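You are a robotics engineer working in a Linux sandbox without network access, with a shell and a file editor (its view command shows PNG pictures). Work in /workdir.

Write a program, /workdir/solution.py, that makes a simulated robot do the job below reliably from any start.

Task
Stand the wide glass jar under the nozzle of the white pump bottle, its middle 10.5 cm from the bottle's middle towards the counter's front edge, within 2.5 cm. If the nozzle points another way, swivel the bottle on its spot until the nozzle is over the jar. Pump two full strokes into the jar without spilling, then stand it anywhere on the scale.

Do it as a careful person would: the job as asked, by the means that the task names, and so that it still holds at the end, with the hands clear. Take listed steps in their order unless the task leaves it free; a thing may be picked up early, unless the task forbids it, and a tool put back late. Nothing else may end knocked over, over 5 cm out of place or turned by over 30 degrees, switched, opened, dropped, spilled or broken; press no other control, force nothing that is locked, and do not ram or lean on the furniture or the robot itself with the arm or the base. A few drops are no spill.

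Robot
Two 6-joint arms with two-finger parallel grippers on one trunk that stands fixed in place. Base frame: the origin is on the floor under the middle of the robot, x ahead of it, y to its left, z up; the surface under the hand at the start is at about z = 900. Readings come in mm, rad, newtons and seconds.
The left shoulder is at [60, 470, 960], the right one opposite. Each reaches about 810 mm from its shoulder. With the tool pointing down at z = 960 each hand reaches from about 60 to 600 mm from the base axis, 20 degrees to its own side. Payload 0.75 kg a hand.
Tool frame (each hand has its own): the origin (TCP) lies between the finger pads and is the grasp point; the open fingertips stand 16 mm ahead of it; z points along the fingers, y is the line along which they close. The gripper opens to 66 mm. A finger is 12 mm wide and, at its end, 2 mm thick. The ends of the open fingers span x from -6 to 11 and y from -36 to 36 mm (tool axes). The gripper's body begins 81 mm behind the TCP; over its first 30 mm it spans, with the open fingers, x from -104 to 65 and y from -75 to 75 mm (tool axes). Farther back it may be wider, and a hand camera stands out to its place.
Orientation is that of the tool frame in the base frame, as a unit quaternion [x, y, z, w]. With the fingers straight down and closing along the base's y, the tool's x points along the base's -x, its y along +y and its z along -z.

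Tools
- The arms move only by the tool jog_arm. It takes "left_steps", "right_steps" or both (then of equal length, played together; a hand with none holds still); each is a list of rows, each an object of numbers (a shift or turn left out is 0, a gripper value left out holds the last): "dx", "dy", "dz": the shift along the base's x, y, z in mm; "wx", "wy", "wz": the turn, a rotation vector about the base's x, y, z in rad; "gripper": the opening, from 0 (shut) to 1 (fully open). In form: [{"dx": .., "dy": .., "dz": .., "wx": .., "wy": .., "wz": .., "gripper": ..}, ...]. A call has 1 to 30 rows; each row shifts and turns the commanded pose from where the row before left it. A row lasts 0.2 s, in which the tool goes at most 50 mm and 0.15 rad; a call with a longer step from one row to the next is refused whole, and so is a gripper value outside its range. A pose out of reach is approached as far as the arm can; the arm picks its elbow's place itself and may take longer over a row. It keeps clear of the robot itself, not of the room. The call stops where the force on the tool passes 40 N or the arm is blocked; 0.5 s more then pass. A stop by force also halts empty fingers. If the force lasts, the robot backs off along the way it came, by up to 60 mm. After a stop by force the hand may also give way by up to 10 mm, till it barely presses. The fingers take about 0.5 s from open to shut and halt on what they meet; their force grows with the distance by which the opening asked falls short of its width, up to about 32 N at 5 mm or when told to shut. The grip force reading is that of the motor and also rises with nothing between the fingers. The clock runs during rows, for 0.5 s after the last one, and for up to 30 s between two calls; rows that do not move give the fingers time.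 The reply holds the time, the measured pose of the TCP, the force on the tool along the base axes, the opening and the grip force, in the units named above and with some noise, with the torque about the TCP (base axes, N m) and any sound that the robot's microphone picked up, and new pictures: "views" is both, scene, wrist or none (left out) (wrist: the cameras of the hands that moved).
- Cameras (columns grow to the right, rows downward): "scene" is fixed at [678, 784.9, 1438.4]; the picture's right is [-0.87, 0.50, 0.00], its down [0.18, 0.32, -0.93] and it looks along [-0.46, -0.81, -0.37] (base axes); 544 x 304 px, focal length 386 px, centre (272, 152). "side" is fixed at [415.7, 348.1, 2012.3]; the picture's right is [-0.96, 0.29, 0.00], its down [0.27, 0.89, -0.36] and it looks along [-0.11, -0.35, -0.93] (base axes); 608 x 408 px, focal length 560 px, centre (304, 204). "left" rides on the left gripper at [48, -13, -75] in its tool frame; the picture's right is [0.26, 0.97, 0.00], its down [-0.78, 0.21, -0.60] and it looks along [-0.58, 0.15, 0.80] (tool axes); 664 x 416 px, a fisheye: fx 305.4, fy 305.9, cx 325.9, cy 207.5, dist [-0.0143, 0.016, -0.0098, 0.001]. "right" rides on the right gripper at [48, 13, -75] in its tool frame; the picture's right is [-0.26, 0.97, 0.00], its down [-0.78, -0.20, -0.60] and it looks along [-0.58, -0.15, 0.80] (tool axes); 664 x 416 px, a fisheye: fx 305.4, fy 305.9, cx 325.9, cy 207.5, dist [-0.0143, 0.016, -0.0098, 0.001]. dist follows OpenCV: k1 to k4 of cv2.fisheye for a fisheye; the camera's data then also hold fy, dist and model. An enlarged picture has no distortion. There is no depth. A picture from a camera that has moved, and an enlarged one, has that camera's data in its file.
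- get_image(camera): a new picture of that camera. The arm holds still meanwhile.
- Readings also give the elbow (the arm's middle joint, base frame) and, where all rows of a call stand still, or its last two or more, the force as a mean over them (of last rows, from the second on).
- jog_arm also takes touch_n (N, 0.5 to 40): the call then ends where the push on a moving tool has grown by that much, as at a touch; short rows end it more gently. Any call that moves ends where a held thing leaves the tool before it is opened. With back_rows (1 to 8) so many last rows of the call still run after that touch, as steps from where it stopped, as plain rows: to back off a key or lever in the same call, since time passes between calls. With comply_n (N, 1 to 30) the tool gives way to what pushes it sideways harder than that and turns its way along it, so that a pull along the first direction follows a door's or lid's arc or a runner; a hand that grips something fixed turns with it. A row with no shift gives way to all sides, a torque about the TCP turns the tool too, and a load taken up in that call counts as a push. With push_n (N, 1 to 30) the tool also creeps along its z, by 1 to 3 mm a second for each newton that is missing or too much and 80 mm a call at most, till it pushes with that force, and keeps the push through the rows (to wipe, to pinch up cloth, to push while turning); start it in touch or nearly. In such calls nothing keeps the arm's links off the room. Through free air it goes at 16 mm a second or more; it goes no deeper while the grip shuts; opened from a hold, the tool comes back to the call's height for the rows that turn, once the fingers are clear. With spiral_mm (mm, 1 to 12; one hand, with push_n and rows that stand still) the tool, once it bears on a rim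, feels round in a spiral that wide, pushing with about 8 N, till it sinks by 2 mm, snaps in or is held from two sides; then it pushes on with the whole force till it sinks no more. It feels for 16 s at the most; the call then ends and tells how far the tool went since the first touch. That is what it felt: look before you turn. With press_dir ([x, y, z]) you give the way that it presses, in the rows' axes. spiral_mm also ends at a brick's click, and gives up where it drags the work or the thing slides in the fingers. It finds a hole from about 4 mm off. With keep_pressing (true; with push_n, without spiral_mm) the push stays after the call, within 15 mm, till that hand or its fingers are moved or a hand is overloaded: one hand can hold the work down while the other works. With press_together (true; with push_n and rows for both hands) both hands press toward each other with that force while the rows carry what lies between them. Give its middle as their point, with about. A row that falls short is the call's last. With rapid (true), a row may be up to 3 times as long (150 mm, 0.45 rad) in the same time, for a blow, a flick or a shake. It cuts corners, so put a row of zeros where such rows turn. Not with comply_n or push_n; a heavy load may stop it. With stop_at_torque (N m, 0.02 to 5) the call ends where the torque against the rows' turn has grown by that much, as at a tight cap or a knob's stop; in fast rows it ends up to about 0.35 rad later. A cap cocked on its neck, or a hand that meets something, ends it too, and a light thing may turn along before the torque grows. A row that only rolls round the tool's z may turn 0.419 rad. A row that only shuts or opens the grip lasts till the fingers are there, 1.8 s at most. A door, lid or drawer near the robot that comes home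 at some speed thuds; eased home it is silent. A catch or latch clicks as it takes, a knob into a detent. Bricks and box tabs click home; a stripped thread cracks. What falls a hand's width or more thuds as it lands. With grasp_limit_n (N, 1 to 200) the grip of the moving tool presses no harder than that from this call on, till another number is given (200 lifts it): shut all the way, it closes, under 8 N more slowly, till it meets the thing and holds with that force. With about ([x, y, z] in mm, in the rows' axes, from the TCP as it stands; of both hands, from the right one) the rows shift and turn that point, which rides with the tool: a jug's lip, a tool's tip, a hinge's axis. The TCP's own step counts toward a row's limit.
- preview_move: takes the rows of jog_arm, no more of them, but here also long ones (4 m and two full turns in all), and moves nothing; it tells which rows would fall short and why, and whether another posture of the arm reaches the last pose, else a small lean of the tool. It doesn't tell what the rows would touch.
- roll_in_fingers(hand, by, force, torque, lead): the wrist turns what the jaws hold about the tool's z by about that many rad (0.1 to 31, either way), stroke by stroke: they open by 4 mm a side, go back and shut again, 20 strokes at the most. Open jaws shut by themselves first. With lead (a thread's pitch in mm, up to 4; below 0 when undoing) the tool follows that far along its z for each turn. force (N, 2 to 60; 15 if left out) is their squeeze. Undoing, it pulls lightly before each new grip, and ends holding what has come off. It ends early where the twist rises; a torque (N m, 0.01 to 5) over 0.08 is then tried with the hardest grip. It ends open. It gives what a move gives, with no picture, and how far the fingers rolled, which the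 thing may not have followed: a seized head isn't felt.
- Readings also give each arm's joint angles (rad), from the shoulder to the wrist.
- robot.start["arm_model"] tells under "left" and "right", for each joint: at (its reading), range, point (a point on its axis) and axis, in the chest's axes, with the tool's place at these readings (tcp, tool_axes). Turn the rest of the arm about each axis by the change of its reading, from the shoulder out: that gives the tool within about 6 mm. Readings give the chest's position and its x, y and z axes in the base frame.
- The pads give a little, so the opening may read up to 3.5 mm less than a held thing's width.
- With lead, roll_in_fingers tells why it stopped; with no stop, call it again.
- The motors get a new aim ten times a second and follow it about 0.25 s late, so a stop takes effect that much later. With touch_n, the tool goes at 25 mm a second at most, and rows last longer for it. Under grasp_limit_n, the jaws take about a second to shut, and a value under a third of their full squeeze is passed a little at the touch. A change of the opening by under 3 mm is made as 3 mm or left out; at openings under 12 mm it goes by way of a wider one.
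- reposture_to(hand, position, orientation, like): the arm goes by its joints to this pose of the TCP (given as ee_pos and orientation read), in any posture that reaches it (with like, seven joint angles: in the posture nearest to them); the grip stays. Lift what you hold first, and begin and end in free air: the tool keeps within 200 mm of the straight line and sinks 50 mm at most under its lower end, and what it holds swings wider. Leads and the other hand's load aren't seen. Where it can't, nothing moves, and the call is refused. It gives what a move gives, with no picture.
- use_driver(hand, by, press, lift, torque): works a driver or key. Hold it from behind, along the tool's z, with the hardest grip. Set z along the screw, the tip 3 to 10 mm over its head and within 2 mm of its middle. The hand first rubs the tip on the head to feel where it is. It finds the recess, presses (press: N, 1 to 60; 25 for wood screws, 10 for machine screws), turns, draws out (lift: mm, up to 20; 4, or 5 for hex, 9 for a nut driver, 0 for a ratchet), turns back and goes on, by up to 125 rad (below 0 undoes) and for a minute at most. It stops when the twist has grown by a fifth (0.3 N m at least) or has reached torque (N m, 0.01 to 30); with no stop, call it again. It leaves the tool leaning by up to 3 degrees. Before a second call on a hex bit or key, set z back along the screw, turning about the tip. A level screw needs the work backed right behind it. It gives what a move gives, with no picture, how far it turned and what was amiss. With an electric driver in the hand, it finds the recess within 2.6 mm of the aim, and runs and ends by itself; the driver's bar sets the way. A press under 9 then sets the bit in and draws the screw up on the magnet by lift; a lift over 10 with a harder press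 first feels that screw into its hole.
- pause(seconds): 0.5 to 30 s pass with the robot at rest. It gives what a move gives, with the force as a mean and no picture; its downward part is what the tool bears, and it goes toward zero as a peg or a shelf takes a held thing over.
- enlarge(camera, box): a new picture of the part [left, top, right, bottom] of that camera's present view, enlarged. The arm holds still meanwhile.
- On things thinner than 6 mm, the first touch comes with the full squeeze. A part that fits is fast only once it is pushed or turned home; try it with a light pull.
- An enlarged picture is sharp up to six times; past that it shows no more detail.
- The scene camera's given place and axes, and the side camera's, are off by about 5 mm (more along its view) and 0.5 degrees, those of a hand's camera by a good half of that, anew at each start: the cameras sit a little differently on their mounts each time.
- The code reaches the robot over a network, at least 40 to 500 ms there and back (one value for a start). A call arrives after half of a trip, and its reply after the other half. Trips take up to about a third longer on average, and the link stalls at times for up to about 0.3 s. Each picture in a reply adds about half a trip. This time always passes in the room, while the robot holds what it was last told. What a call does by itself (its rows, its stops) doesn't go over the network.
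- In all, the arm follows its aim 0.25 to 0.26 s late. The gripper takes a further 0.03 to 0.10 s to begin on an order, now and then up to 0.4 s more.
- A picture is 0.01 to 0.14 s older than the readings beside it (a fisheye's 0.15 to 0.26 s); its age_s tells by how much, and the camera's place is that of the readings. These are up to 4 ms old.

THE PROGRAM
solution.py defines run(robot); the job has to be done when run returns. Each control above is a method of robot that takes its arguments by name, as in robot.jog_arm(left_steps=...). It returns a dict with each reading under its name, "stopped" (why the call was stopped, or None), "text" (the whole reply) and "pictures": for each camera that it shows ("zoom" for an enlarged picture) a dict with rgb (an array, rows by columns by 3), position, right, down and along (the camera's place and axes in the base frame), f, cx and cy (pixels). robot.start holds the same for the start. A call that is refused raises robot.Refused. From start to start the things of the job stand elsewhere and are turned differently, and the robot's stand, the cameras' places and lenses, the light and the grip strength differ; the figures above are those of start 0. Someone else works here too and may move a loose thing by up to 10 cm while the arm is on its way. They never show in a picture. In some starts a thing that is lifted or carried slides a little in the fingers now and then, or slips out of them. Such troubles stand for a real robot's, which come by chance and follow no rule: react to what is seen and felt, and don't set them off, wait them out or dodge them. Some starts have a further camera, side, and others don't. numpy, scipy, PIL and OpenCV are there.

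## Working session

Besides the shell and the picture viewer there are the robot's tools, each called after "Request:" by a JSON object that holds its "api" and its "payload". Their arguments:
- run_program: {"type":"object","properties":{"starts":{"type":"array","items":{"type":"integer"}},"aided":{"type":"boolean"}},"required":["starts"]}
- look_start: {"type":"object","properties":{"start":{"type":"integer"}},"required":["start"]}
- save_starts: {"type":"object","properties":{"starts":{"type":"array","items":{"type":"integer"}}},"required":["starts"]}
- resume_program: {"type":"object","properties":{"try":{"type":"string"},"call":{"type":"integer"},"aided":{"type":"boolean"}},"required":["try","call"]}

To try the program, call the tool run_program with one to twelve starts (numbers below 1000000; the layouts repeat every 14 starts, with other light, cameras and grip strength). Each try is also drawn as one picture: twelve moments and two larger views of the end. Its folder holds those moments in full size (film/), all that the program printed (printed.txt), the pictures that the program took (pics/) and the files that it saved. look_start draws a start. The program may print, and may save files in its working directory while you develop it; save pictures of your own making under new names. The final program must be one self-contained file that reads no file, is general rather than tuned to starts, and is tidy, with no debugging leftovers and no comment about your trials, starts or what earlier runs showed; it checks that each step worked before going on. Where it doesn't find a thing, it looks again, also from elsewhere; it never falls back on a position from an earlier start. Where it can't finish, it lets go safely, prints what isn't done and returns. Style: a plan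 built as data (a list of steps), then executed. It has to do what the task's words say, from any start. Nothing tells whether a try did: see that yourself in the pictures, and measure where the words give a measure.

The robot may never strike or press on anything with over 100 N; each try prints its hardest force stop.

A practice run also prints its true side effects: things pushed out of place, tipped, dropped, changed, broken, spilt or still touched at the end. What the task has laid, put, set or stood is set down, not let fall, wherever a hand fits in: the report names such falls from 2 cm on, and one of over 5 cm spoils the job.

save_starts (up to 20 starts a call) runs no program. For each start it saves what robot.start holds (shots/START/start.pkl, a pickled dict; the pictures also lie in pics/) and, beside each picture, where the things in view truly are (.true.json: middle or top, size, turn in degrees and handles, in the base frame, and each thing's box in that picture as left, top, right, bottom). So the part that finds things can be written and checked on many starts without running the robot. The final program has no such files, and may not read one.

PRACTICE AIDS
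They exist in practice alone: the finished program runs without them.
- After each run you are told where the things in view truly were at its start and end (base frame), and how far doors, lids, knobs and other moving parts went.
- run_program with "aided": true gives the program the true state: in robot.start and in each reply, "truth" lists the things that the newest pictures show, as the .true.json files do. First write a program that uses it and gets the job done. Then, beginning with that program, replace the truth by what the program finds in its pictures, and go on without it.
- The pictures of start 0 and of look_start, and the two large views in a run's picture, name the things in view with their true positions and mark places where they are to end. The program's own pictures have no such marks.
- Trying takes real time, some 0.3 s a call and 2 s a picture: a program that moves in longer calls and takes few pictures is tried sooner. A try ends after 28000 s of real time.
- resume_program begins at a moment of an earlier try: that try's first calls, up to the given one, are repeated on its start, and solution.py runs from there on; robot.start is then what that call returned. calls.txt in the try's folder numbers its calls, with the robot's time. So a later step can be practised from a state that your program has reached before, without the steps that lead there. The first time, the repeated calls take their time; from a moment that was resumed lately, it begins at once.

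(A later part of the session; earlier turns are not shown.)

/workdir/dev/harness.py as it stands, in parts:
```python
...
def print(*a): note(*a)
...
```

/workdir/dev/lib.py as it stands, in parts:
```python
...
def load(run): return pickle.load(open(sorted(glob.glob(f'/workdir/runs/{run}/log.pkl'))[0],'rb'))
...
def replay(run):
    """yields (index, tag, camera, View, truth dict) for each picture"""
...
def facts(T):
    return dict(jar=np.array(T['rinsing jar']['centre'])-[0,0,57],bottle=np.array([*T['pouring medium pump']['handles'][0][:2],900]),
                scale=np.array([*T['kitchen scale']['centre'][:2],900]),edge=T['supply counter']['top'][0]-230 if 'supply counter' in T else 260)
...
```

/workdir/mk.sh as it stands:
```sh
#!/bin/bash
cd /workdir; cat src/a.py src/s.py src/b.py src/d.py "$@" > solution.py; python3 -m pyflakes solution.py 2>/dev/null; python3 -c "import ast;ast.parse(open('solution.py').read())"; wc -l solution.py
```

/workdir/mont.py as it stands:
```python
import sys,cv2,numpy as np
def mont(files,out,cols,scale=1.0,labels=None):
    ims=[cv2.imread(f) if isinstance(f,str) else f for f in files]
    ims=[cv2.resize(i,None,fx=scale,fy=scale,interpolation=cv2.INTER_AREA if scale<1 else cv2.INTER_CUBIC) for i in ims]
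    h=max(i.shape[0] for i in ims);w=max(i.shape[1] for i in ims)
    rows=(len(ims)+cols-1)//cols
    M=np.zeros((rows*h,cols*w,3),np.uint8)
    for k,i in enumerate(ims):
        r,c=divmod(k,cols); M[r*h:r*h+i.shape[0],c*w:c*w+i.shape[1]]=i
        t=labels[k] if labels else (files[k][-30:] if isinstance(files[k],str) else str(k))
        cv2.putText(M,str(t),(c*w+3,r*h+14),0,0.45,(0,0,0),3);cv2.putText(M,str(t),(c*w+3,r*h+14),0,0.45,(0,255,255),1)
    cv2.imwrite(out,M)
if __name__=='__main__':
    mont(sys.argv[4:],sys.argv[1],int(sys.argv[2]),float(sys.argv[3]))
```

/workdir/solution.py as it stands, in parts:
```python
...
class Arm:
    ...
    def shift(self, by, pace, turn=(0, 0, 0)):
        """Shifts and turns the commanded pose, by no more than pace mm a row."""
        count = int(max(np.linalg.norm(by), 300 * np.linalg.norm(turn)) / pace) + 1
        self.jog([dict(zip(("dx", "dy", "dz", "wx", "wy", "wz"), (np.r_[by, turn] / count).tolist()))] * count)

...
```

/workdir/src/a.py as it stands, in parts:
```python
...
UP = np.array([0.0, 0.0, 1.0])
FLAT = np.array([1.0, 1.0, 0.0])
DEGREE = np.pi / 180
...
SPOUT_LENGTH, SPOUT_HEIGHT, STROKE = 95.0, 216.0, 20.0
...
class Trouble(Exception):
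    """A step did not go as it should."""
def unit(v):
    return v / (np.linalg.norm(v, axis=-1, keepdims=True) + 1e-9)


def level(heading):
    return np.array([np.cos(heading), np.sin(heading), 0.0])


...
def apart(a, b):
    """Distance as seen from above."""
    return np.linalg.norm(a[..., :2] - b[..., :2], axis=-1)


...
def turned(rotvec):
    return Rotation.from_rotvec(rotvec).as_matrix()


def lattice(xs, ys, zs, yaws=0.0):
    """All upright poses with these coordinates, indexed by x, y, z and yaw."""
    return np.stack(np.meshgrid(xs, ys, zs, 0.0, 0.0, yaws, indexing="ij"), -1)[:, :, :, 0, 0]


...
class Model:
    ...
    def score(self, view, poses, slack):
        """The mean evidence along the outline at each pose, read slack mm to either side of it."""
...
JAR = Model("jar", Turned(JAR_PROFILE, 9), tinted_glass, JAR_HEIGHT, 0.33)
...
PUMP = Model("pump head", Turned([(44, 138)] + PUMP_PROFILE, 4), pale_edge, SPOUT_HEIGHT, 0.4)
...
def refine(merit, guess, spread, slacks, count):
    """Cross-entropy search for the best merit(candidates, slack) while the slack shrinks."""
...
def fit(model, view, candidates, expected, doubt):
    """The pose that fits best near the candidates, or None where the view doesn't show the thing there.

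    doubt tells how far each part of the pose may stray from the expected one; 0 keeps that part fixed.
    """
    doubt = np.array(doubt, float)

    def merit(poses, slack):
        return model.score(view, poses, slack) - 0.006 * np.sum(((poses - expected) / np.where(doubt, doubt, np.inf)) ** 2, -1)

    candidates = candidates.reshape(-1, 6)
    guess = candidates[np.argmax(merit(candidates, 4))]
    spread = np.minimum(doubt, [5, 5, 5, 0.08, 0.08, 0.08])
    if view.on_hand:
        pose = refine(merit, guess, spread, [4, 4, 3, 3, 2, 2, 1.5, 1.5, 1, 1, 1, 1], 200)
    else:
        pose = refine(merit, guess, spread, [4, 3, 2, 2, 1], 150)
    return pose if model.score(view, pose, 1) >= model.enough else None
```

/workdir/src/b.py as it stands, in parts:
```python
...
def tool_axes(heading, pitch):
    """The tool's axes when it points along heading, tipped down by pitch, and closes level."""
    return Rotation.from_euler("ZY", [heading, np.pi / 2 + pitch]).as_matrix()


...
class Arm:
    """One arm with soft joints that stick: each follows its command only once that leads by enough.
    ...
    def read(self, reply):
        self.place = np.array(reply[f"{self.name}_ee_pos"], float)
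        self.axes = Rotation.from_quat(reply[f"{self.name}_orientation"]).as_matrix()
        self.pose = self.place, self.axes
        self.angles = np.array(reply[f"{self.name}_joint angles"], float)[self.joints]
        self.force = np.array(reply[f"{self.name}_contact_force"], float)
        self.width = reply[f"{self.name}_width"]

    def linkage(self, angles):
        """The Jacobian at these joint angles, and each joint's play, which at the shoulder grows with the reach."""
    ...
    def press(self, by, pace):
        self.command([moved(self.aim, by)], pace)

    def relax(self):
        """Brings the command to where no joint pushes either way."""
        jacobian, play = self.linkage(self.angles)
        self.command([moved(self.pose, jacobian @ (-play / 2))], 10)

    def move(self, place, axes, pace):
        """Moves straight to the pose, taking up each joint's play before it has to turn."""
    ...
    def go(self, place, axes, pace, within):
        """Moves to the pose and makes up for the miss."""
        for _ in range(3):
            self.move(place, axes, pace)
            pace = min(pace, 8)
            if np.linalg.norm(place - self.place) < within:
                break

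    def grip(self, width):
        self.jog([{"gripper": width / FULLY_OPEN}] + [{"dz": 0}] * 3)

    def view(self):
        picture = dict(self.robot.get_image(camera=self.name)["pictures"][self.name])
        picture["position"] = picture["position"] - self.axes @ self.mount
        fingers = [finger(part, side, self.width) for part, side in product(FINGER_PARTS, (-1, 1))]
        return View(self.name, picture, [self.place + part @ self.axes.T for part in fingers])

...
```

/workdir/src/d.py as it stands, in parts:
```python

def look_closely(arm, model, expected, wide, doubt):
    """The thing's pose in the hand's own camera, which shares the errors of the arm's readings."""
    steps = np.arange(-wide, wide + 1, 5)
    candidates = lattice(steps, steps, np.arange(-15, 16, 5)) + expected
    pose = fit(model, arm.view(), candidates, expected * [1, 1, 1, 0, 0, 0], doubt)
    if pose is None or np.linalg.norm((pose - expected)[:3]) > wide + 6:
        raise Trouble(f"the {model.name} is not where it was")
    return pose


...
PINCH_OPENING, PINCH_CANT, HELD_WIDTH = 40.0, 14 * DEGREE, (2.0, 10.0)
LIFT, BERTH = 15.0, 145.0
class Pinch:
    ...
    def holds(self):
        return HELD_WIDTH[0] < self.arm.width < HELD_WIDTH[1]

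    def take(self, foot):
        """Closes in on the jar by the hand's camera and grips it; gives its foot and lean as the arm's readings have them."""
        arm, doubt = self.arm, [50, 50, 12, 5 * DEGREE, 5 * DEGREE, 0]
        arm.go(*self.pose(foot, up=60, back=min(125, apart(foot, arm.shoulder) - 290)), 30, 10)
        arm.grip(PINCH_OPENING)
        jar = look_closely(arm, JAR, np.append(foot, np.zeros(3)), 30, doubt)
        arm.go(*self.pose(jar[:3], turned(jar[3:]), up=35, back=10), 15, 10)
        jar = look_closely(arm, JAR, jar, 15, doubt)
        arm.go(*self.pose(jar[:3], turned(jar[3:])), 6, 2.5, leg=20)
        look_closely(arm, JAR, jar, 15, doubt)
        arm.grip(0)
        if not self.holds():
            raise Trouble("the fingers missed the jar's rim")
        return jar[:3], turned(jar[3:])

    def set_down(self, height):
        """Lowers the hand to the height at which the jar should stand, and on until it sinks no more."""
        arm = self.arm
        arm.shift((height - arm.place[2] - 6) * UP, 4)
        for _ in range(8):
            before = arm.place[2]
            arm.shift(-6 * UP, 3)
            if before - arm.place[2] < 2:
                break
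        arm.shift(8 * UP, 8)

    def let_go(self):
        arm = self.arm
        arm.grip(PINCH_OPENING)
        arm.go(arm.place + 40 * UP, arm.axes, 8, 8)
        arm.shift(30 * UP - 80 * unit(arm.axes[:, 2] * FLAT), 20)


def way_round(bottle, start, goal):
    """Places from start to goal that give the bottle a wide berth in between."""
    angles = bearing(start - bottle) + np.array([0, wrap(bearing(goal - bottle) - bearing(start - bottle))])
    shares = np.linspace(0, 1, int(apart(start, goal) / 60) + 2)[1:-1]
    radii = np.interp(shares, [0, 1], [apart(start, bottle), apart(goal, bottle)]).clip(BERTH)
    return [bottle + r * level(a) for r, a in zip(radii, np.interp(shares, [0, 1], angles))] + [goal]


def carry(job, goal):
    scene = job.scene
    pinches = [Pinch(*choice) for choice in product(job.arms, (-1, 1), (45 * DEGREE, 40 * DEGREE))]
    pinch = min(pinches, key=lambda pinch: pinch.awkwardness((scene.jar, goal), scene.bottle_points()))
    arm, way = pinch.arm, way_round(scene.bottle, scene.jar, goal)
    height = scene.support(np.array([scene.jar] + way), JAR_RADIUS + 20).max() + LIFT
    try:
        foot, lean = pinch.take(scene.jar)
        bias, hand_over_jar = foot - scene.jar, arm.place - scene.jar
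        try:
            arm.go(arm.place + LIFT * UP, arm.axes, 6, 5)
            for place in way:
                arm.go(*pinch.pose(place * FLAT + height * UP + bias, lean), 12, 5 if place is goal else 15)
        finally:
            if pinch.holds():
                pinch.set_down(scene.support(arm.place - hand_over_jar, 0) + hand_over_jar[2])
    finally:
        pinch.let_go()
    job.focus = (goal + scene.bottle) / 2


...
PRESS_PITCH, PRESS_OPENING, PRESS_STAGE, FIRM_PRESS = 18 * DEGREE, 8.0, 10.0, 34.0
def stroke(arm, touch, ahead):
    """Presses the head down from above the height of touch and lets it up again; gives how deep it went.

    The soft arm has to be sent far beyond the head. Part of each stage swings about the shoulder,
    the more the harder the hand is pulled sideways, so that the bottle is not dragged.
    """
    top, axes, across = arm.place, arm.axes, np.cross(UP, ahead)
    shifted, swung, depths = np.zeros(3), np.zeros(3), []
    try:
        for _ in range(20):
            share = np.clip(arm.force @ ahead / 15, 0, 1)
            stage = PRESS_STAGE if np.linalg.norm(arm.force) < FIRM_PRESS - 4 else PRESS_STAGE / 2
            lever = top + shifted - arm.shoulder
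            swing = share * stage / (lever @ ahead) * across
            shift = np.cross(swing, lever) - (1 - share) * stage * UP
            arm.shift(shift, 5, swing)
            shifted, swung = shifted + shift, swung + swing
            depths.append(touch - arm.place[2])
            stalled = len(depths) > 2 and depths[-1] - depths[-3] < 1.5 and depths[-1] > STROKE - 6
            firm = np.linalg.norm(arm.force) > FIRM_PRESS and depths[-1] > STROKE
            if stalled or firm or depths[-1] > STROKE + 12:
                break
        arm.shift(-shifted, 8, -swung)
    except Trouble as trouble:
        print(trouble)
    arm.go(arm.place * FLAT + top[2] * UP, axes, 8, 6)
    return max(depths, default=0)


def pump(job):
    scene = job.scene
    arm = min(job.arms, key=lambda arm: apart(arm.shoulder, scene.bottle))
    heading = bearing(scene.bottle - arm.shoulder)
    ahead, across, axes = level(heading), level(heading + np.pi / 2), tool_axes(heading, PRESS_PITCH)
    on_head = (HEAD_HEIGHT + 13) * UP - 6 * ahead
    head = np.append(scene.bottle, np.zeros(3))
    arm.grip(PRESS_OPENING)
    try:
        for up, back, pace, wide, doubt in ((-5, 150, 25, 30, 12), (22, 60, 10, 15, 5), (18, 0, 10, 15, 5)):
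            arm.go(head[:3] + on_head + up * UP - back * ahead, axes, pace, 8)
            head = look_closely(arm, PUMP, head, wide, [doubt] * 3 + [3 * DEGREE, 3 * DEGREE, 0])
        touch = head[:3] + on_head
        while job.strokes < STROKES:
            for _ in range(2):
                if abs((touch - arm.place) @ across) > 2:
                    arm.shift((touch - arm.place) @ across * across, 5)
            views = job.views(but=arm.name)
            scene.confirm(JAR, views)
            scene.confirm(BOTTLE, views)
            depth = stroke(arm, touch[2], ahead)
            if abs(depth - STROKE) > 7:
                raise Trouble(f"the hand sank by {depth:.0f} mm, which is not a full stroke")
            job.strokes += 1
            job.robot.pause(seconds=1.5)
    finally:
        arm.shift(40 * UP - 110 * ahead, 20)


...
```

```bash
cd /workdir && ls runs; cat dev/t14.py; cat dev/t16.py; cat runs/012_start14/notes.txt
```

```text
004_start2
005_start3
006_start2
007_start3
008_start5
009_start11
009_start4
010_start11
010_start6
011_start14
011_start15
011_start16
011_start17
011_start18
011_start19
011_start21
011_start22
011_start23
011_start24
011_start26
011_start27
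012_start14
012_start23
012_start25
from lib import *
# close-up looks with fit overlay: args run, indices (as in notes: fit#n)
run=sys.argv[1]; sel=[int(x)-1 for x in sys.argv[2].split(',')]; ims=[];lab=[]
for i,tag,c,v,T in replay(run):
    if i in sel:
        J=facts(T)['jar']; e=np.r_[J,0,0,0]; st=np.arange(-15,16,5)
        en=JAR.enough; JAR.enough=0; p=fit(JAR,v,lattice(st,st,st)+e,e,[50,50,12,5*DEGREE,5*DEGREE,0]); JAR.enough=en
        im=bgr(v.picture).copy(); raw=im.copy(); drawfit(im,v,JAR,p); ims+=[raw,im]; lab+=[f'#{i+1}',f'{JAR.score(v,p,1):.2f} {p[:3]-J} {np.degrees(p[3:5])}']
mont(ims,'v/a.png',4,0.62,lab)
from lib import *
# repeatability of close-up fits
rng=np.random.default_rng(1); JAR.enough=0; st=np.arange(-15,16,5)
for run in sys.argv[1].split(','):
  for i,tag,c,v,T in replay(run):
    if tag!='take' and tag[1:] not in('mid','near','in'): continue
    J=facts(T)['jar']; d=np.linalg.norm(v.eye-J-115*UP); P=[]
    for k in range(5):
        e=np.r_[J+rng.normal(0,3,3),0,0,0]; p=fit(JAR,v,lattice(st,st,st)+e,np.r_[J,0,0,0],[50,50,20,5*DEGREE,5*DEGREE,0]); P.append(np.r_[JAR.score(v,p,1)*100,p[:3]-J,np.degrees(p[3:5])])
    P=np.array(P); b=P[np.argmax(P[:,0])]; print(f'{run} {i+1:3d} {c:5s} d {d:3.0f} best',b,'sd',P.std(0),flush=True)
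  survey#7 jar [ 291. -170.  900.] tilt 0 bottle [520. -13.] J-B true [-229. -157.] seen [-232.8 -155.5] J-pan true [ -58. -370.] seen [ -61.1 -368.5] nozzle 177/180 front 180 [4, 4, 3]
Next: stand the jar in front of the bottle.
    fit#10 jar 0.50 err [-2.9 -5.2 -8.6] lean [1.8 6. ] moved [-0.7 -1.8 -8.6]
    fit#12 jar None
That did not work: the jar is not where it was.
  survey#21 jar [ 344. -192.  900.] tilt 0 bottle [520. -13.] J-B true [-176. -179.] seen [-177.6 -177.8] J-pan true [  -5. -392.] seen [  -5.8 -390.8] nozzle 177/180 front 180 [3, 4, 3]
Next: stand the jar in front of the bottle.
    fit#24 jar 0.42 err [  4.7  -1.1 -11.7] lean [3.2 4.6] moved [  4.3   2.3 -11.7]
    fit#26 jar 0.38 err [-0.1 -2.  -3.4] lean [2.7 1. ] moved [-4.8 -0.9  8.3]
    fit#29 jar 0.46 err [ 1.  -4.4 -3.7] lean [2.6 5.6] moved [ 1.  -2.4 -0.4]
    took right 1 45 w 5.3 [ 340. -192.  903.] 3 hand-jar [-27.   18.2 114. ]
    down 0/0 7/1 13/3 15/10 6/9 5/9 4/9 z [5.9 5.6 5.6] [417.   5. 906.] 9 w 4.1
  survey#51 jar [421.  13. 900.] tilt 0 bottle [520. -13.] J-B true [-99.  26.] seen [-100.5   27.3] J-pan true [  72. -187.] seen [  72.  -185.8] nozzle 177/180 front 180 [4, 4, 3]
Next: stand the jar in front of the bottle.
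    fit#54 jar 0.52 err [1.1 1.4 3.4] lean [-1.9  1.9] moved [0.8 5.7 3.4]
    fit#56 jar 0.36 err [ 10.2 -11.7  -2.1] lean [ 2.6 -0. ] moved [  9.1 -13.1  -5.5]
    fit#60 jar 0.42 err [1.2 2.5 3.7] lean [-0.5  1.4] moved [-9.  14.1  5.8]
    took left -1 45 w 4.2 [425.   0. 903.] 4 hand-jar [-27.8 -17.2 114. ]
    down 6/5 8/5 8/5 9/5 -8/22 -1/2 0/0 z [16.1 15.8 15.8] [424. -39. 900.] 0 w 2.4
  survey#82 jar [424. -39. 900.] tilt 0 bottle [520. -13.] J-B true [-96. -26.] seen [-97.7 -24.8] J-pan true [  75. -239.] seen [  74.2 -238. ] nozzle 177/180 front 180 [4, 4, 3]
Next: stand the jar in front of the bottle.
    fit#85 jar 0.46 err [  3.7  -7.  -11.9] lean [2.5 4.6] moved [  3.8  -3.  -11.9]
    fit#87 jar None
That did not work: the jar is not where it was.
  survey#98 jar [424. -39. 900.] tilt 0 bottle [520. -13.] J-B true [-96. -26.] seen [-97.6 -24.4] J-pan true [  75. -239.] seen [  74.5 -237.8] nozzle 177/180 front 180 [4, 4, 3]
Next: stand the jar in front of the bottle.
    fit#101 jar 0.45 err [  4.2  -6.8 -12. ] lean [2.3 4.8] moved [  4.3  -3.1 -12. ]
    fit#103 jar 0.34 err [ 6.9  1.2 -9.2] lean [4.7 5.6] moved [2.7 8.  2.9]
    fit#106 jar 0.41 err [10.7  2.4 -5.6] lean [3.4 6.1] moved [3.8 1.2 3.5]
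    took right 1 45 w 4.8 [425. -33. 901.] 1 hand-jar [-23.7  13.2 114.8]
    down -1/1 3/3 4/3 9/3 28/5 10/4 z [3.4 2.5 2.1] [416.  -2. 902.] 3 w 4.2
  survey#126 jar [415.   0. 900.] tilt 0 bottle [520. -13.] J-B true [-105.   13.] seen [-106.2   14.7] J-pan true [  66. -200.] seen [  65.5 -198.2] nozzle 177/180 front 180 [4, 4, 3]
Next: stand the jar in front of the bottle.
    fit#129 jar 0.43 err [  3.6  -6.4 -11.9] lean [0.9 4.7] moved [  2.8  -2.7 -11.9]
    fit#131 jar 0.40 err [ 9.7 -1.4 -9.7] lean [5.3 6.4] moved [6.1 5.  2.2]
    fit#137 jar 0.39 err [12.1  5.8 -4.3] lean [1.3 4.1] moved [2.5 6.2 6.4]
    took right 1 45 w 6.3 [415.  -2. 901.] 1 hand-jar [-22.3  13.9 111.9]
    down 0/2 -1/4 -2/7 -2/8 6/8 z [7.6 7.2 7. ] [416.  -2. 905.] 8 w 5.1
  survey#156 jar [414.   5. 900.] tilt 0 bottle [520. -13.] J-B true [-106.   18.] seen [-108.1   19.6] J-pan true [  65. -195.] seen [  63.6 -193.6] nozzle 177/180 front 180 [4, 4, 3]
Next: stand the jar in front of the bottle.
    fit#160 jar 0.45 err [  2.4  -6.9 -11.1] lean [0.8 5.3] moved [  2.7  -3.1 -11.1]
    fit#162 jar 0.36 err [ 8.2 -3.8 -7.6] lean [5.8 2.9] moved [5.9 3.2 3.5]
    fit#168 jar 0.40 err [10.4 -0.7 -4.3] lean [3.3 4.4] moved [2.2 2.  4.2]
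    took right 1 40 w 6.0 [414.   3. 901.] 1 hand-jar [-21.8  11.7 116.4]
    down -1/2 -1/2 -1/4 -1/5 9/6 9/5 z [4.9 4.7 3.9] [417. -12. 904.] 5 w 5.3
  survey#188 jar [417.  -7. 900.] tilt 0 bottle [520. -13.] J-B true [-103.    6.] seen [-104.7    7.8] J-pan true [  68. -207.] seen [  67.1 -205.5] nozzle 177/180 front 180 [4, 4, 3]
Next: pump two full strokes.
    fit#191 pump head 0.56 err [  6.2 -14.8  -9.7] lean [3.4 6.1] moved [ 4.5 -9.1 -9.7]
    fit#194 pump head 0.50 err [ 2.8 -9.4 -5.1] lean [2.2 6.5] moved [-3.5  5.4  4.5]
    fit#196 pump head 0.42 err [ 6.8 -2.2 -4.8] lean [2.9 1.3] moved [4.  7.2 0.4]
    stroke 22.7: -13.7/-0.0/9 -5.0/-0.0/7 2.0/2.0/6 6.7/5.3/12 9.3/7.5/14 12.5/10.5/16 15.3/13.0/19 18.0/15.6/22 19.6/17.4/23 22.1/19.9/25 22.4/20.0/29 22.7/20.0/32 -9.4/-0.0/16 -13.4/-0.0/1 bottle [520. -13.]
    stroke 23.2: -11.4/-0.0/13 -8.1/-0.0/11 -3.6/-0.0/9 2.6/1.5/9 7.0/5.3/8 10.2/8.3/16 12.2/10.4/16 14.9/12.8/16 17.6/15.3/22 20.1/17.8/24 22.3/19.8/27 23.1/20.0/29 23.2/20.0/31 -8.2/-0.0/11 -13.7/-0.0/11 bottle [520. -13.]
  survey#241 jar [417.  -7. 900.] tilt 0 bottle [520. -13.] J-B true [-103.    6.] seen [-103.6    7.6] J-pan true [  68. -207.] seen [  67.1 -206. ] nozzle 177/180 front 180 [4, 4, 3]
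Next: stand the jar on the scale.
    fit#245 jar 0.51 err [ 6.7 -4.7  0.7] lean [-2.3  2.6] moved [ 6.1 -0.7  0.7]
    fit#247 jar 0.45 err [2.5 1.9 3.5] lean [-1.4 -0.6] moved [-4.2  6.6  2.7]
    fit#250 jar 0.40 err [10.7 -3.9  2.3] lean [ 0.7 -0.1] moved [ 8.2 -5.8 -1.2]
    took left -1 45 w 5.3 [414.  -7. 902.] 2 hand-jar [-27.3 -14.3 119.5]
That did not work: the left arm was stopped: stopped in row 5 (left hand): the held thing left the tool; the commanded pose is now the measured one.
  survey#264 jar [385.  -3. 900.] tilt 0 bottle [520. -13.] J-B true [-135.   10.] seen [-135.9   11.4] J-pan true [  36. -203.] seen [  35.1 -202. ] nozzle 177/180 front 180 [4, 4, 3]
Next: stand the jar on the scale.
    fit#267 jar 0.44 err [ 1.2 -0.2  3.5] lean [-1.4  1.8] moved [1.2 4.  3.5]
    fit#269 jar None
That did not work: the jar is not where it was.
  survey#279 jar [385.  -3. 900.] tilt 0 bottle [520. -13.] J-B true [-135.   10.] seen [-135.8   11.7] J-pan true [  36. -203.] seen [  34.4 -201.8] nozzle 177/180 front 180 [4, 4, 3]
Next: stand the jar on the scale.
    fit#282 jar 0.52 err [ 3.4 -6.1  1. ] lean [-1.2  0.6] moved [ 3.5 -2.   1. ]
    fit#284 jar 0.36 err [ 6.2 -5.1  0.1] lean [-1.4 -2.5] moved [ 2.8  1.  -0.9]
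    fit#287 jar 0.41 err [ 8.8 -0.2  0.2] lean [-5.9  2.3] moved [2.6 5.  0.1]
    took left -1 45 w 6.3 [381.  -6. 903.] 3 hand-jar [-25.3 -17.1 112.7]
    down -1/4 4/4 6/4 34/6 36/6 31/9 30/9 z [5.7 5.3 4.7] [357. 189. 924.] 11 w 4.1
  survey#309 jar [356. 195. 918.] tilt 0 bottle [520. -13.] J-B true [-164.  208.] seen [-165.1  210.8] J-pan true [ 7. -5.] seen [ 7.3 -2.9] nozzle 177/180 front 180 [3, 4, 3]
The job is done.
```

```bash
cd /workdir && python3 dev/t14.py 012_start14 54,56,60,101,103,106
```

```text
(no output)
```

View /workdir/v/a.png

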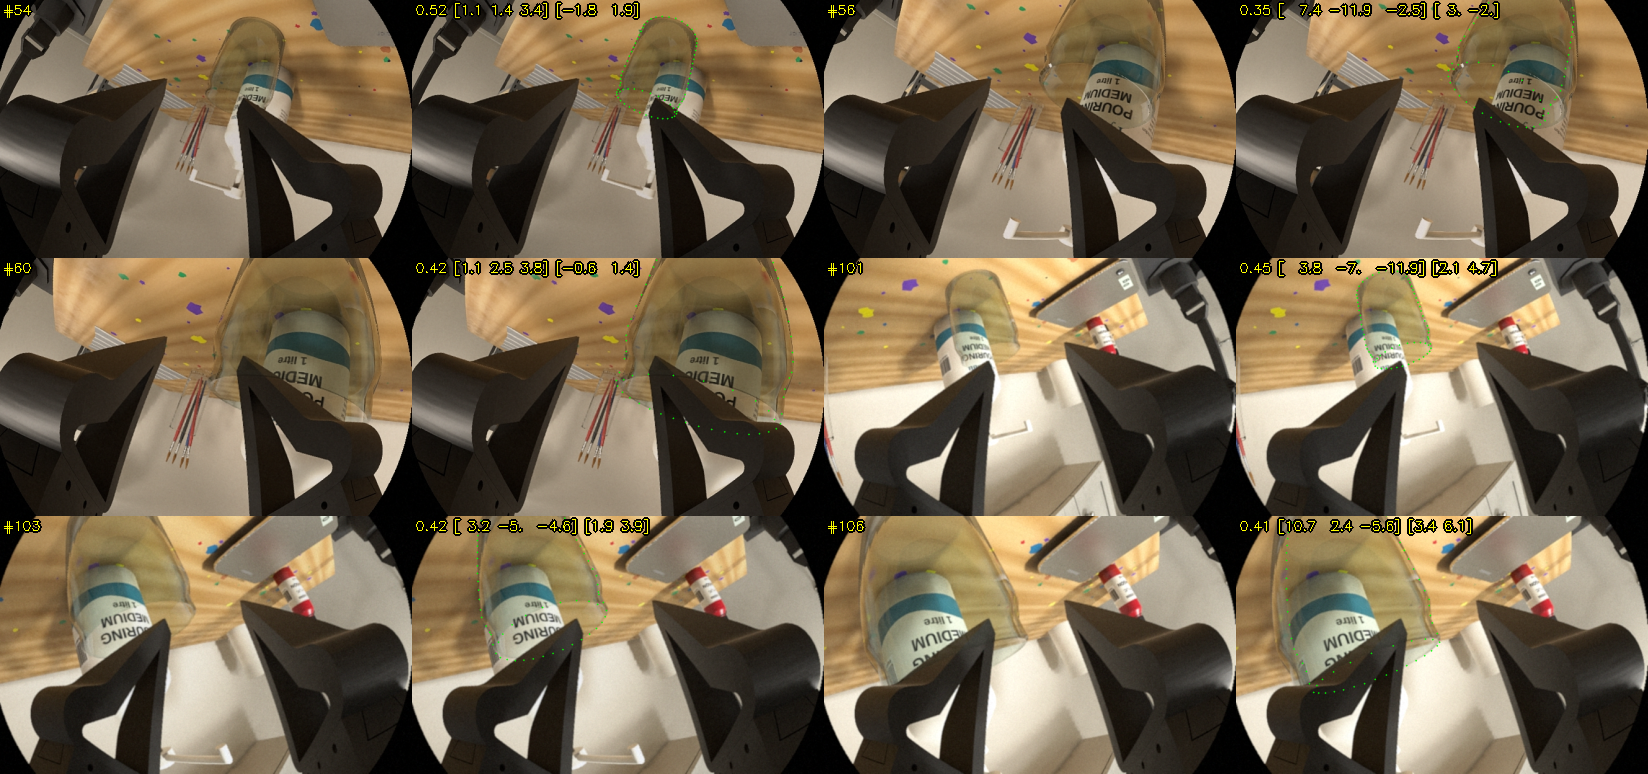

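```bash
cd /workdir && cat > dev/t17.py <<'EOF'
from lib import *
# chains of close-up fits with priors
def fit2(model,view,cands,expected,doubt,K=4,seed=0,w=0.006):
    doubt=np.array(doubt,float)
    def merit(poses,slack): return model.score(view,poses,slack)-w*np.sum(((poses-expected)/np.where(doubt,doubt,np.inf))**2,-1)
    c=cands.reshape(-1,6); m=merit(c,3); out=[]
    for k in range(K):
        g=c[np.argmax(m)]; m=np.where(np.linalg.norm((c-g)[:,:3],axis=1)<6,-9,m)
        p=refine(merit,g,np.minimum(doubt,[3,3,3,.04,.04,.04]),[3,3,2,2,1.5,1.5,1,1,1,1],150); out.append((merit(p[None],1)[0],p))
    return max(out,key=lambda x:x[0])[1]
rng=np.random.default_rng(1); JAR.enough=0
for run in sys.argv[1].split(','):
  prev=None
  for i,tag,c,v,T in replay(run):
    if tag!='take' and tag[1:] not in('mid','near','in'): continue
    J=facts(T)['jar']; d=np.linalg.norm(v.eye-J-115*UP); P=[]
    if d>175:
        st=np.arange(-20,21,5); e=np.r_[J,0,0,0]; prev=fit(JAR,v,lattice(st,st,st)+e,e,[50,50,20,5*DEGREE,5*DEGREE,0])
        print(f'{run} {i+1:3d} {c:5s} d {d:3.0f} MID ',np.r_[JAR.score(v,prev,1)*100,prev[:3]-J,np.degrees(prev[3:5])]); continue
    st=np.arange(-16,17,4)
    for k in range(3):
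        p=fit2(JAR,v,lattice(st,st,st[1:-1])+prev+np.r_[rng.uniform(-2,2,3),0,0,0],prev,[6,6,5,1.2*DEGREE,1.2*DEGREE,0]); P.append(np.r_[JAR.score(v,p,1)*100,p[:3]-J,np.degrees(p[3:5])])
    P=np.array(P); b=P[np.argmax(P[:,0])]; print(f'{run} {i+1:3d} {c:5s} d {d:3.0f}     ',b,'sd',P.std(0),flush=True); prev=np.r_[b[1:4]+J,np.radians(b[4:6]),0]
EOF
(python3 dev/t17.py 012_start14 > /tmp/a.txt &  python3 dev/t17.py 012_start23,012_start25 > /tmp/b.txt; wait); cat /tmp/a.txt /tmp/b.txt
```

```text
012_start14  10 right d 200 MID  [50.  -2.9 -5.2 -8.7  1.8  6. ]
012_start14  12 right d 166      [ 18.  -55.9   0.3 -13.9   0.9   6.1] sd [0. 0. 0. 0. 0. 0.]
012_start14  24 right d 217 MID  [ 41.4   2.2  -3.5 -10.6   3.6   6.7]
012_start14  26 right d 121      [38.6  0.1 -2.3 -5.   2.9  6.4] sd [0. 0. 0. 0. 0. 0.]
012_start14  29 right d 104      [46.3  1.1 -4.3 -3.8  2.5  5.8] sd [0. 0. 0. 0. 0. 0.]
012_start14  54 left  d 231 MID  [51.9  1.1  1.4  3.5 -1.8  2. ]
012_start14  56 left  d 122      [39.8  0.1  2.   3.4 -1.7  1.1] sd [0.1 0.1 0.  0.  0.1 0. ]
012_start14  60 left  d  88      [41.7  1.1  2.6  3.8 -0.7  1.4] sd [0.1 0.  0.  0.  0.1 0. ]
012_start14  85 right d 243 MID  [ 46.2   3.8  -6.8 -12.    2.5   4.5]
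012_start14  87 right d 120      [40.7  3.5 -5.2 -5.4  2.1  3.8] sd [0. 0. 0. 0. 0. 0.]
012_start14 101 right d 239 MID  [ 46.1   5.4  -6.5 -12.3   2.7   4.9]
012_start14 103 right d 120      [42.1  3.4 -5.  -4.8  2.   4.1] sd [0.3 0.1 0.2 0.1 0.  0. ]
012_start14 106 right d  94      [41.3 10.4  2.3 -5.5  3.5  5.8] sd [0.1 0.  0.  0.  0.  0. ]
012_start14 129 right d 242 MID  [ 43.6   2.9  -6.6 -11.8   1.2   5.1]
012_start14 131 right d 121      [41.9  4.  -5.8 -6.5  2.   4.7] sd [0.1 0.1 0.1 0.1 0.1 0.1]
012_start14 137 right d  94      [39.4 12.1  5.7 -4.3  1.4  4.1] sd [0.1 0.1 0.  0.  0.  0. ]
012_start14 160 right d 237 MID  [ 45.5   2.2  -7.  -11.    0.8   5.3]
012_start14 162 right d 122      [43.6  1.4 -6.6 -5.6  1.8  5.9] sd [0.  0.1 0.  0.  0.  0.1]
012_start14 168 right d  98      [39.3 10.9 -0.7 -4.4  2.5  5.4] sd [0.1 0.  0.  0.  0.  0.1]
012_start14 245 left  d 230 MID  [51.   6.7 -4.7  0.7 -2.3  2.6]
012_start14 247 left  d 115      [49.4  1.3  3.2  3.1 -1.9  2.8] sd [0.1 0.  0.  0.  0.  0. ]
012_start14 250 left  d 101      [42.2  8.8 -1.9  1.6 -2.8  2.5] sd [0. 0. 0. 0. 0. 0.]
012_start14 267 left  d 232 MID  [44.   1.7 -0.6  3.2 -1.4  2. ]
012_start14 269 left  d 123      [38.   0.4  2.6  3.8 -2.   3.2] sd [0.2 0.1 0.  0.  0.  0.1]
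012_start14 282 left  d 233 MID  [52.   3.6 -6.3  0.8 -1.2  0.6]
012_start14 284 left  d 116      [41.   2.8  0.4  1.5 -3.1  1.9] sd [3.8 1.4 2.5 1.  0.9 0.4]
012_start14 287 left  d  94      [42.2  2.2  5.5  2.5 -2.9  2.2] sd [1.2 2.4 2.6 0.8 0.4 0.2]
012_start23  10 right d 237 MID  [ 50.9  15.4  10.1 -12.4  -3.8   3.9]
012_start23  12 right d 113      [38.1  2.6 -0.4 -4.  -1.8  1.5] sd [3.8 1.7 1.6 2.6 1.3 1. ]
012_start23  25 right d 238 MID  [48.4  7.7  2.7 -5.3 -0.5 -0.4]
012_start23  27 right d 124      [39.6  6.3 -1.1 -4.   0.1  0.7] sd [0.2 0.1 0.1 0.  0.1 0.2]
012_start23  33 right d 105      [37.7  4.7 -0.9 -2.  -1.  -0.4] sd [0.7 0.6 0.2 0.1 0.2 0.3]
012_start23  61 left  d 235 MID  [49.4 -1.5  0.4 -7.7  1.4  0.5]
012_start23  63 left  d  66      [ 15.9  56.8 -36.9  -4.5   1.    0.9] sd [0.3 6.  7.5 2.2 0.3 0.4]
012_start23  76 left  d 237 MID  [49.  -0.7 -0.  -8.6  2.2  0.6]
012_start23  78 left  d 127      [41.3  2.1  0.1 -6.1  0.3  0.5] sd [1.  0.8 0.4 0.3 0.8 0. ]
012_start23  81 left  d 103      [37.7  2.2 -2.5 -5.1  1.   0.8] sd [0.2 0.3 0.4 0.2 0.3 0.2]
012_start23 157 left  d 234 MID  [49.2 -0.9 -2.3 -9.2  2.7  0.6]
012_start23 159 left  d 121      [40.8 -0.8  1.5 -3.9  1.4  0.3] sd [0.1 0.1 0.  0.1 0.  0.1]
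012_start23 162 left  d 106      [38.8 -0.5  1.  -4.2  0.9  0.3] sd [0.5 0.1 0.  0.  0.2 0.1]
012_start25  10 left  d 231 MID  [ 53.    2.6 -11.8   6.2  -0.8  -5. ]
012_start25  12 left  d 112      [40.5 -0.9 -5.5  3.3 -0.6 -4.8] sd [0.2 0.1 0.1 0.1 0.1 0.1]
012_start25  15 left  d 102      [38.1 -1.8 -5.2  5.3 -0.6 -5.8] sd [0.3 0.2 0.5 0.1 0.3 0.1]
012_start25  96 left  d 231 MID  [ 43.5   4.9 -14.4   4.9   1.2  -5.4]
012_start25  98 left  d 113      [45.7 -0.5 -5.9  4.5  1.5 -4. ] sd [0.7 0.1 0.  0.1 0.  0.3]
012_start25 101 left  d 104      [41.  -3.  -5.   6.1  1.5 -4.4] sd [0. 0. 0. 0. 0. 0.]
```

```bash
cd /workdir && python3 - <<'EOF'
import re
a=open('src/a.py').read()
old=a[a.index("    candidates = candidates.reshape(-1, 6)\n    guess"):]
new='''    spread = np.minimum(doubt, [4, 4, 4, 0.08, 0.08, 0.08])
    slacks = [4, 3, 3, 2, 2, 1.5, 1.5, 1, 1, 1, 1] if view.on_hand else [4, 3, 2, 2, 1]
    candidates, poses = candidates.reshape(-1, 6), []
    candidates = candidates[np.argsort(-merit(candidates, 3.5))]
    while len(candidates) and len(poses) < 5:
        poses.append(refine(merit, candidates[0], spread, slacks, 150))
        candidates = candidates[np.linalg.norm(candidates - candidates[0], axis=1) > 6]
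    pose = poses[np.argmax(merit(np.array(poses), 1))]
    return pose if model.score(view, pose, 1) >= model.enough else None
'''
a=a.replace(old,new); open('src/a.py','w').write(a)

d=open('src/d.py').read()
d=d.replace('''def look_closely(arm, model, expected, wide, doubt):
    """The thing's pose in the hand's own camera, which shares the errors of the arm's readings."""
    steps = np.arange(-wide, wide + 1, 5)
    candidates = lattice(steps, steps, np.arange(-15, 16, 5)) + expected
    pose = fit(model, arm.view(), candidates, expected * [1, 1, 1, 0, 0, 0], doubt)
''','''def look_closely(arm, model, expected, wide, doubt, lean_doubt):
    """The thing's pose in the hand's own camera, which shares the errors of the arm's readings."""
    steps = np.linspace(-wide, wide, 13)
    candidates = lattice(steps, steps, np.arange(-16, 17, 4)) + expected
    pose = fit(model, arm.view(), candidates, expected, [doubt, doubt, min(doubt, 12), lean_doubt, lean_doubt, 0])
''')
old=d[d.index("        arm, doubt = self.arm, [50"):d.index("def way_round")]
new='''        arm = self.arm
        arm.go(*self.pose(foot, up=60, back=min(125, apart(foot, arm.shoulder) - 290)), 30, 10)
        arm.grip(PINCH_OPENING)
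        jar = look_closely(arm, JAR, np.append(foot, np.zeros(3)), 30, 50, 5 * DEGREE)
        for up, back, pace, within in ((35, 10, 15, 6), (0, 0, 6, 2.5)):
            arm.go(*self.pose(jar[:3], turned(jar[3:]), up, back), pace, within)
            jar = look_closely(arm, JAR, jar, 20, 10, 1.2 * DEGREE)
        arm.grip(0)
        if not self.holds():
            raise Trouble("the fingers missed the jar's rim")
        return jar[:3], turned(jar[3:])

    def set_down(self, height):
        """Lowers the hand to just over the height at which the jar should stand, and on until it sinks no more."""
        arm = self.arm
        arm.move(arm.place - max(arm.place[2] - height - 5, 4) * UP, arm.axes, 4)
        for _ in range(10):
            before = arm.place[2]
            arm.press(np.r_[-4 * UP, 0, 0, 0], 3)
            if before - arm.place[2] < 1.3:
                break
        arm.relax()

    def let_go(self):
        arm = self.arm
        arm.grip(PINCH_OPENING)
        arm.go(arm.place + 35 * UP, arm.axes, 8, 8)
        arm.move(arm.place + 30 * UP - 80 * unit(arm.axes[:, 2] * FLAT), arm.axes, 20)


'''
d=d.replace(old,new)
d=d.replace("arm.go(arm.place + LIFT * UP, arm.axes, 6, 5)","arm.go(arm.place + LIFT * UP, arm.axes, 6, 4)")
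d=d.replace("12, 5 if place is goal else 15)","12, 3 if place is goal else 8)")
old=d[d.index("    shifted, swung, depths ="):d.index("def pump(job)")]
new='''    pressed, depths = np.zeros(6), []
    try:
        for _ in range(20):
            share = np.clip(arm.force @ ahead / 15, 0, 1)
            stage = PRESS_STAGE if np.linalg.norm(arm.force) < FIRM_PRESS - 4 else PRESS_STAGE / 2
            lever = top + pressed[:3] - arm.shoulder
            swing = share * stage / (lever @ ahead) * across
            by = np.r_[np.cross(swing, lever) - (1 - share) * stage * UP, swing]
            arm.press(by, 5)
            pressed += by
            depths.append(touch - arm.place[2])
            stalled = len(depths) > 2 and depths[-1] - depths[-3] < 1.5 and depths[-1] > STROKE - 6
            firm = np.linalg.norm(arm.force) > FIRM_PRESS and depths[-1] > STROKE
            if stalled or firm or depths[-1] > STROKE + 12:
                break
        arm.press(-pressed, 8)
    except Trouble as trouble:
        print(trouble)
    arm.go(arm.place * FLAT + top[2] * UP, axes, 8, 6)
    return max(depths, default=0)


'''
d=d.replace(old,new)
d=d.replace('''        for up, back, pace, wide, doubt in ((-5, 150, 25, 30, 12), (22, 60, 10, 15, 5), (18, 0, 10, 15, 5)):
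            arm.go(head[:3] + on_head + up * UP - back * ahead, axes, pace, 8)
            head = look_closely(arm, PUMP, head, wide, [doubt] * 3 + [3 * DEGREE, 3 * DEGREE, 0])
''','''        for up, back, pace, wide, doubt, lean_doubt in ((-5, 150, 25, 30, 12, 3), (22, 60, 10, 15, 5, 1.5), (18, 0, 10, 15, 5, 1.5)):
            arm.go(head[:3] + on_head + up * UP - back * ahead, axes, pace, 6)
            head = look_closely(arm, PUMP, head, wide, doubt, lean_doubt * DEGREE)
''')
d=d.replace('''            for _ in range(2):
                if abs((touch - arm.place) @ across) > 2:
                    arm.shift((touch - arm.place) @ across * across, 5)
''','''            arm.go(touch + 15 * UP, axes, 6, 2.5)
''')
d=d.replace("ahead, across, axes = level(heading), level(heading + np.pi / 2), tool_axes(heading, PRESS_PITCH)","ahead, axes = level(heading), tool_axes(heading, PRESS_PITCH)")
d=d.replace("        arm.shift(40 * UP - 110 * ahead, 20)","        arm.move(arm.place + 40 * UP - 110 * ahead, arm.axes, 20)")
open('src/d.py','w').write(d)
EOF
grep -n "shift(" src/d.py; ./mk.sh dev/harness.py; python3 - <<'EOF'
import sys; sys.path.insert(0,'/workdir/dev')
from lib import *
L=load('012_start14'); S=L[0][2]
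class F: start=S
a=Arm(F,'left',1); print(a.shoulder, a.joints, {k:v for k,v in a.model.items()})
J,p=a.linkage(a.angles); print(J,np.degrees(p)); J2,_=a.linkage(a.angles+0.3); J3,_=a.linkage(a.angles); print(abs(J-J3).max())
EOF
```

```text
842 solution.py
[ 60.  469.9 960. ] [0 1 3 4 5 6] {'at': array([ 0. , -0.3,  0. ,  1.6, -0. ,  1.9,  0. ]), 'range': array([[-3.1,  3.1],
       [-1.8,  1.2],
       [ 0. ,  0. ],
       [ 0. ,  3.1],
       [-3.1,  3.1],
       [-1.8,  2.2],
       [-3.1,  3.1]]), 'point': array([[ 60. , 470. , -48.1],
       [ 60. , 470. ,   0. ],
       [ 60. , 470. ,   0. ],
       [ 17.4, 470.1, 302.9],
       [207.1, 469.7, 366.1],
       [302. , 469.5, 397.8],
       [301.1, 469.6, 293. ]]), 'axis': array([[ 0. ,  0. , -1. ],
       [ 0. ,  1. ,  0. ],
       [ 0. ,  0. ,  0. ],
       [ 0. ,  1. ,  0. ],
       [-0.9,  0. , -0.3],
       [ 0. ,  1. ,  0. ],
       [ 0. , -0. ,  1. ]]), 'slides': array([False, False, False, False, False, False, False]), 'tcp': array([300.4, 469.7, 198. ]), 'tool_axes': array([[-1., -0.,  0.],
       [-0.,  1.,  0.],
       [-0.,  0., -1.]])}
[[  -0.2  197.7 -105.2   -0.3 -199.8    0. ]
 [-240.6   -0.4    0.2 -189.     0.3    0.1]
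 [  -0.  -240.6 -282.9   -0.3    1.8   -0. ]
 [   0.     0.     0.    -0.9    0.     0. ]
 [   0.     1.     1.     0.     1.    -0. ]
 [  -1.    -0.    -0.    -0.3    0.     1. ]] [0.2 1.6 1.4 0.5 0.6 0.5]
0.0
```

Request:
{"api": "run_program", "payload": {"starts": [14,23], "aided": true}}

```text
start 14: the program ran to its end; ended at 164 s after 114 calls; force stops 0; side effects: none; picture: runs/013_start14/film.png
truly, at the start (base frame, mm): rinsing jar middle [291.0, -170.0, 957.0], turned -90.0 degrees; supply counter top [490.0, 0.0, 900.0], turned -90.0 degrees; pouring medium pump middle [503.0, -13.0, 1114.0], slid to -0.0 (shut 0.0, open 20.0); kitchen scale pan top [349.0, 200.0, 918.0], turned -90.0 degrees; lid middle [400.0, 451.0, 1041.0], turned -98.0 degrees; lid middle [390.0, 356.0, 1041.0], turned -67.0 degrees; lid middle [421.0, 576.0, 1041.0], turned -94.0 degrees; large paint bottle middle [400.0, 451.0, 974.0], turned -98.0 degrees; large paint bottle middle [390.0, 356.0, 974.0], turned -67.0 degrees; large paint bottle middle [421.0, 576.0, 974.0], turned -94.0 degrees; painting rag middle [531.0, -561.0, 901.0], its own corners [[360.0, -419.0, 902.0], [389.0, -721.0, 902.0], [692.0, -697.0, 901.0], [663.0, -396.0, 901.0]], 100% lying open; kitchen scale middle [331.0, 200.0, 909.0], turned -90.0 degrees; art brush middle [635.0, -319.0, 1026.0], turned -72.0 degrees; art brush middle [645.0, -312.0, 1026.0], turned -40.0 degrees; kitchen scale tare button middle [245.0, 145.0, 919.0], slid to -0.0 (shut 0.0, open 2.0); art brush middle [643.0, -285.0, 1024.0], turned 5.0 degrees
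truly, at the end (base frame, mm): rinsing jar middle [357.0, 189.0, 975.0], turned -88.0 degrees; supply counter top [490.0, 0.0, 900.0], turned -90.0 degrees; pouring medium pump middle [503.0, -13.0, 1115.0], slid to -0.0 (shut 0.0, open 20.0); kitchen scale pan top [349.0, 200.0, 918.0], turned -90.0 degrees; lid middle [390.0, 356.0, 1041.0], turned -67.0 degrees; lid middle [400.0, 451.0, 1041.0], turned -98.0 degrees; large paint bottle middle [390.0, 356.0, 974.0], turned -67.0 degrees; kitchen scale tare button middle [245.0, 145.0, 919.0], slid to -0.0 (shut 0.0, open 2.0); kitchen scale middle [331.0, 200.0, 909.0], turned -90.0 degrees; large paint bottle middle [400.0, 451.0, 974.0], turned -98.0 degrees; lid middle [421.0, 576.0, 1041.0], turned -94.0 degrees; pouring medium bottle middle [520.0, -13.0, 991.0], turned -90.0 degrees
truly, parts that move: pouring medium pump slides from 0 (shut) to 20 (open) mm: -0 at the start, -0 to 20 on the way, -0 at the end; kitchen scale tare button slides from 0 (shut) to 2 (open) mm: -0 at the start, -0 to -0 on the way, -0 at the end
The job is done.

start 23: the program ran to its end; ended at 191 s after 117 calls; force stops 0; side effects: none; picture: runs/013_start23/film.png
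truly, at the start (base frame, mm): rinsing jar middle [387.0, -163.0, 957.0], turned -175.0 degrees; supply counter top [540.0, 0.0, 900.0], turned -90.0 degrees; pouring medium pump middle [558.0, 15.0, 1114.0], slid to -0.0 (shut 0.0, open 20.0); kitchen scale pan top [418.0, 207.0, 918.0], turned -90.0 degrees; lid middle [468.0, 458.0, 1041.0], turned -98.0 degrees; lid middle [459.0, 363.0, 1041.0], turned -67.0 degrees; lid middle [490.0, 584.0, 1041.0], turned -94.0 degrees; large paint bottle middle [468.0, 458.0, 974.0], turned -98.0 degrees; large paint bottle middle [459.0, 363.0, 974.0], turned -67.0 degrees; large paint bottle middle [490.0, 584.0, 974.0], turned -94.0 degrees; kitchen scale middle [400.0, 207.0, 909.0], turned -90.0 degrees; painting rag middle [581.0, -561.0, 901.0], its own corners [[410.0, -419.0, 902.0], [439.0, -721.0, 902.0], [742.0, -697.0, 901.0], [713.0, -396.0, 901.0]], 100% lying open; kitchen scale tare button middle [314.0, 152.0, 919.0], slid to -0.0 (shut 0.0, open 2.0); art brush middle [685.0, -319.0, 1026.0], turned -72.0 degrees; art brush middle [695.0, -312.0, 1026.0], turned -40.0 degrees
truly, at the end (base frame, mm): rinsing jar middle [419.0, 212.0, 975.0], turned -163.0 degrees; supply counter top [540.0, 0.0, 900.0], turned -90.0 degrees; pouring medium pump middle [558.0, 15.0, 1115.0], slid to -0.0 (shut 0.0, open 20.0); kitchen scale pan top [418.0, 207.0, 918.0], turned -90.0 degrees; lid middle [459.0, 363.0, 1041.0], turned -67.0 degrees; lid middle [468.0, 458.0, 1041.0], turned -98.0 degrees; large paint bottle middle [459.0, 363.0, 974.0], turned -67.0 degrees; kitchen scale tare button middle [314.0, 152.0, 919.0], slid to -0.0 (shut 0.0, open 2.0); kitchen scale middle [400.0, 207.0, 909.0], turned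 -90.0 degrees; large paint bottle middle [468.0, 458.0, 974.0], turned -98.0 degrees; lid middle [490.0, 584.0, 1041.0], turned -94.0 degrees; pouring medium bottle middle [575.0, 15.0, 991.0], turned -90.0 degrees
truly, parts that move: pouring medium pump slides from 0 (shut) to 20 (open) mm: -0 at the start, -0 to 20 on the way, -0 at the end; kitchen scale tare button slides from 0 (shut) to 2 (open) mm: -0 at the start, -0 to -0 on the way, -0 at the end
The job is done.
```

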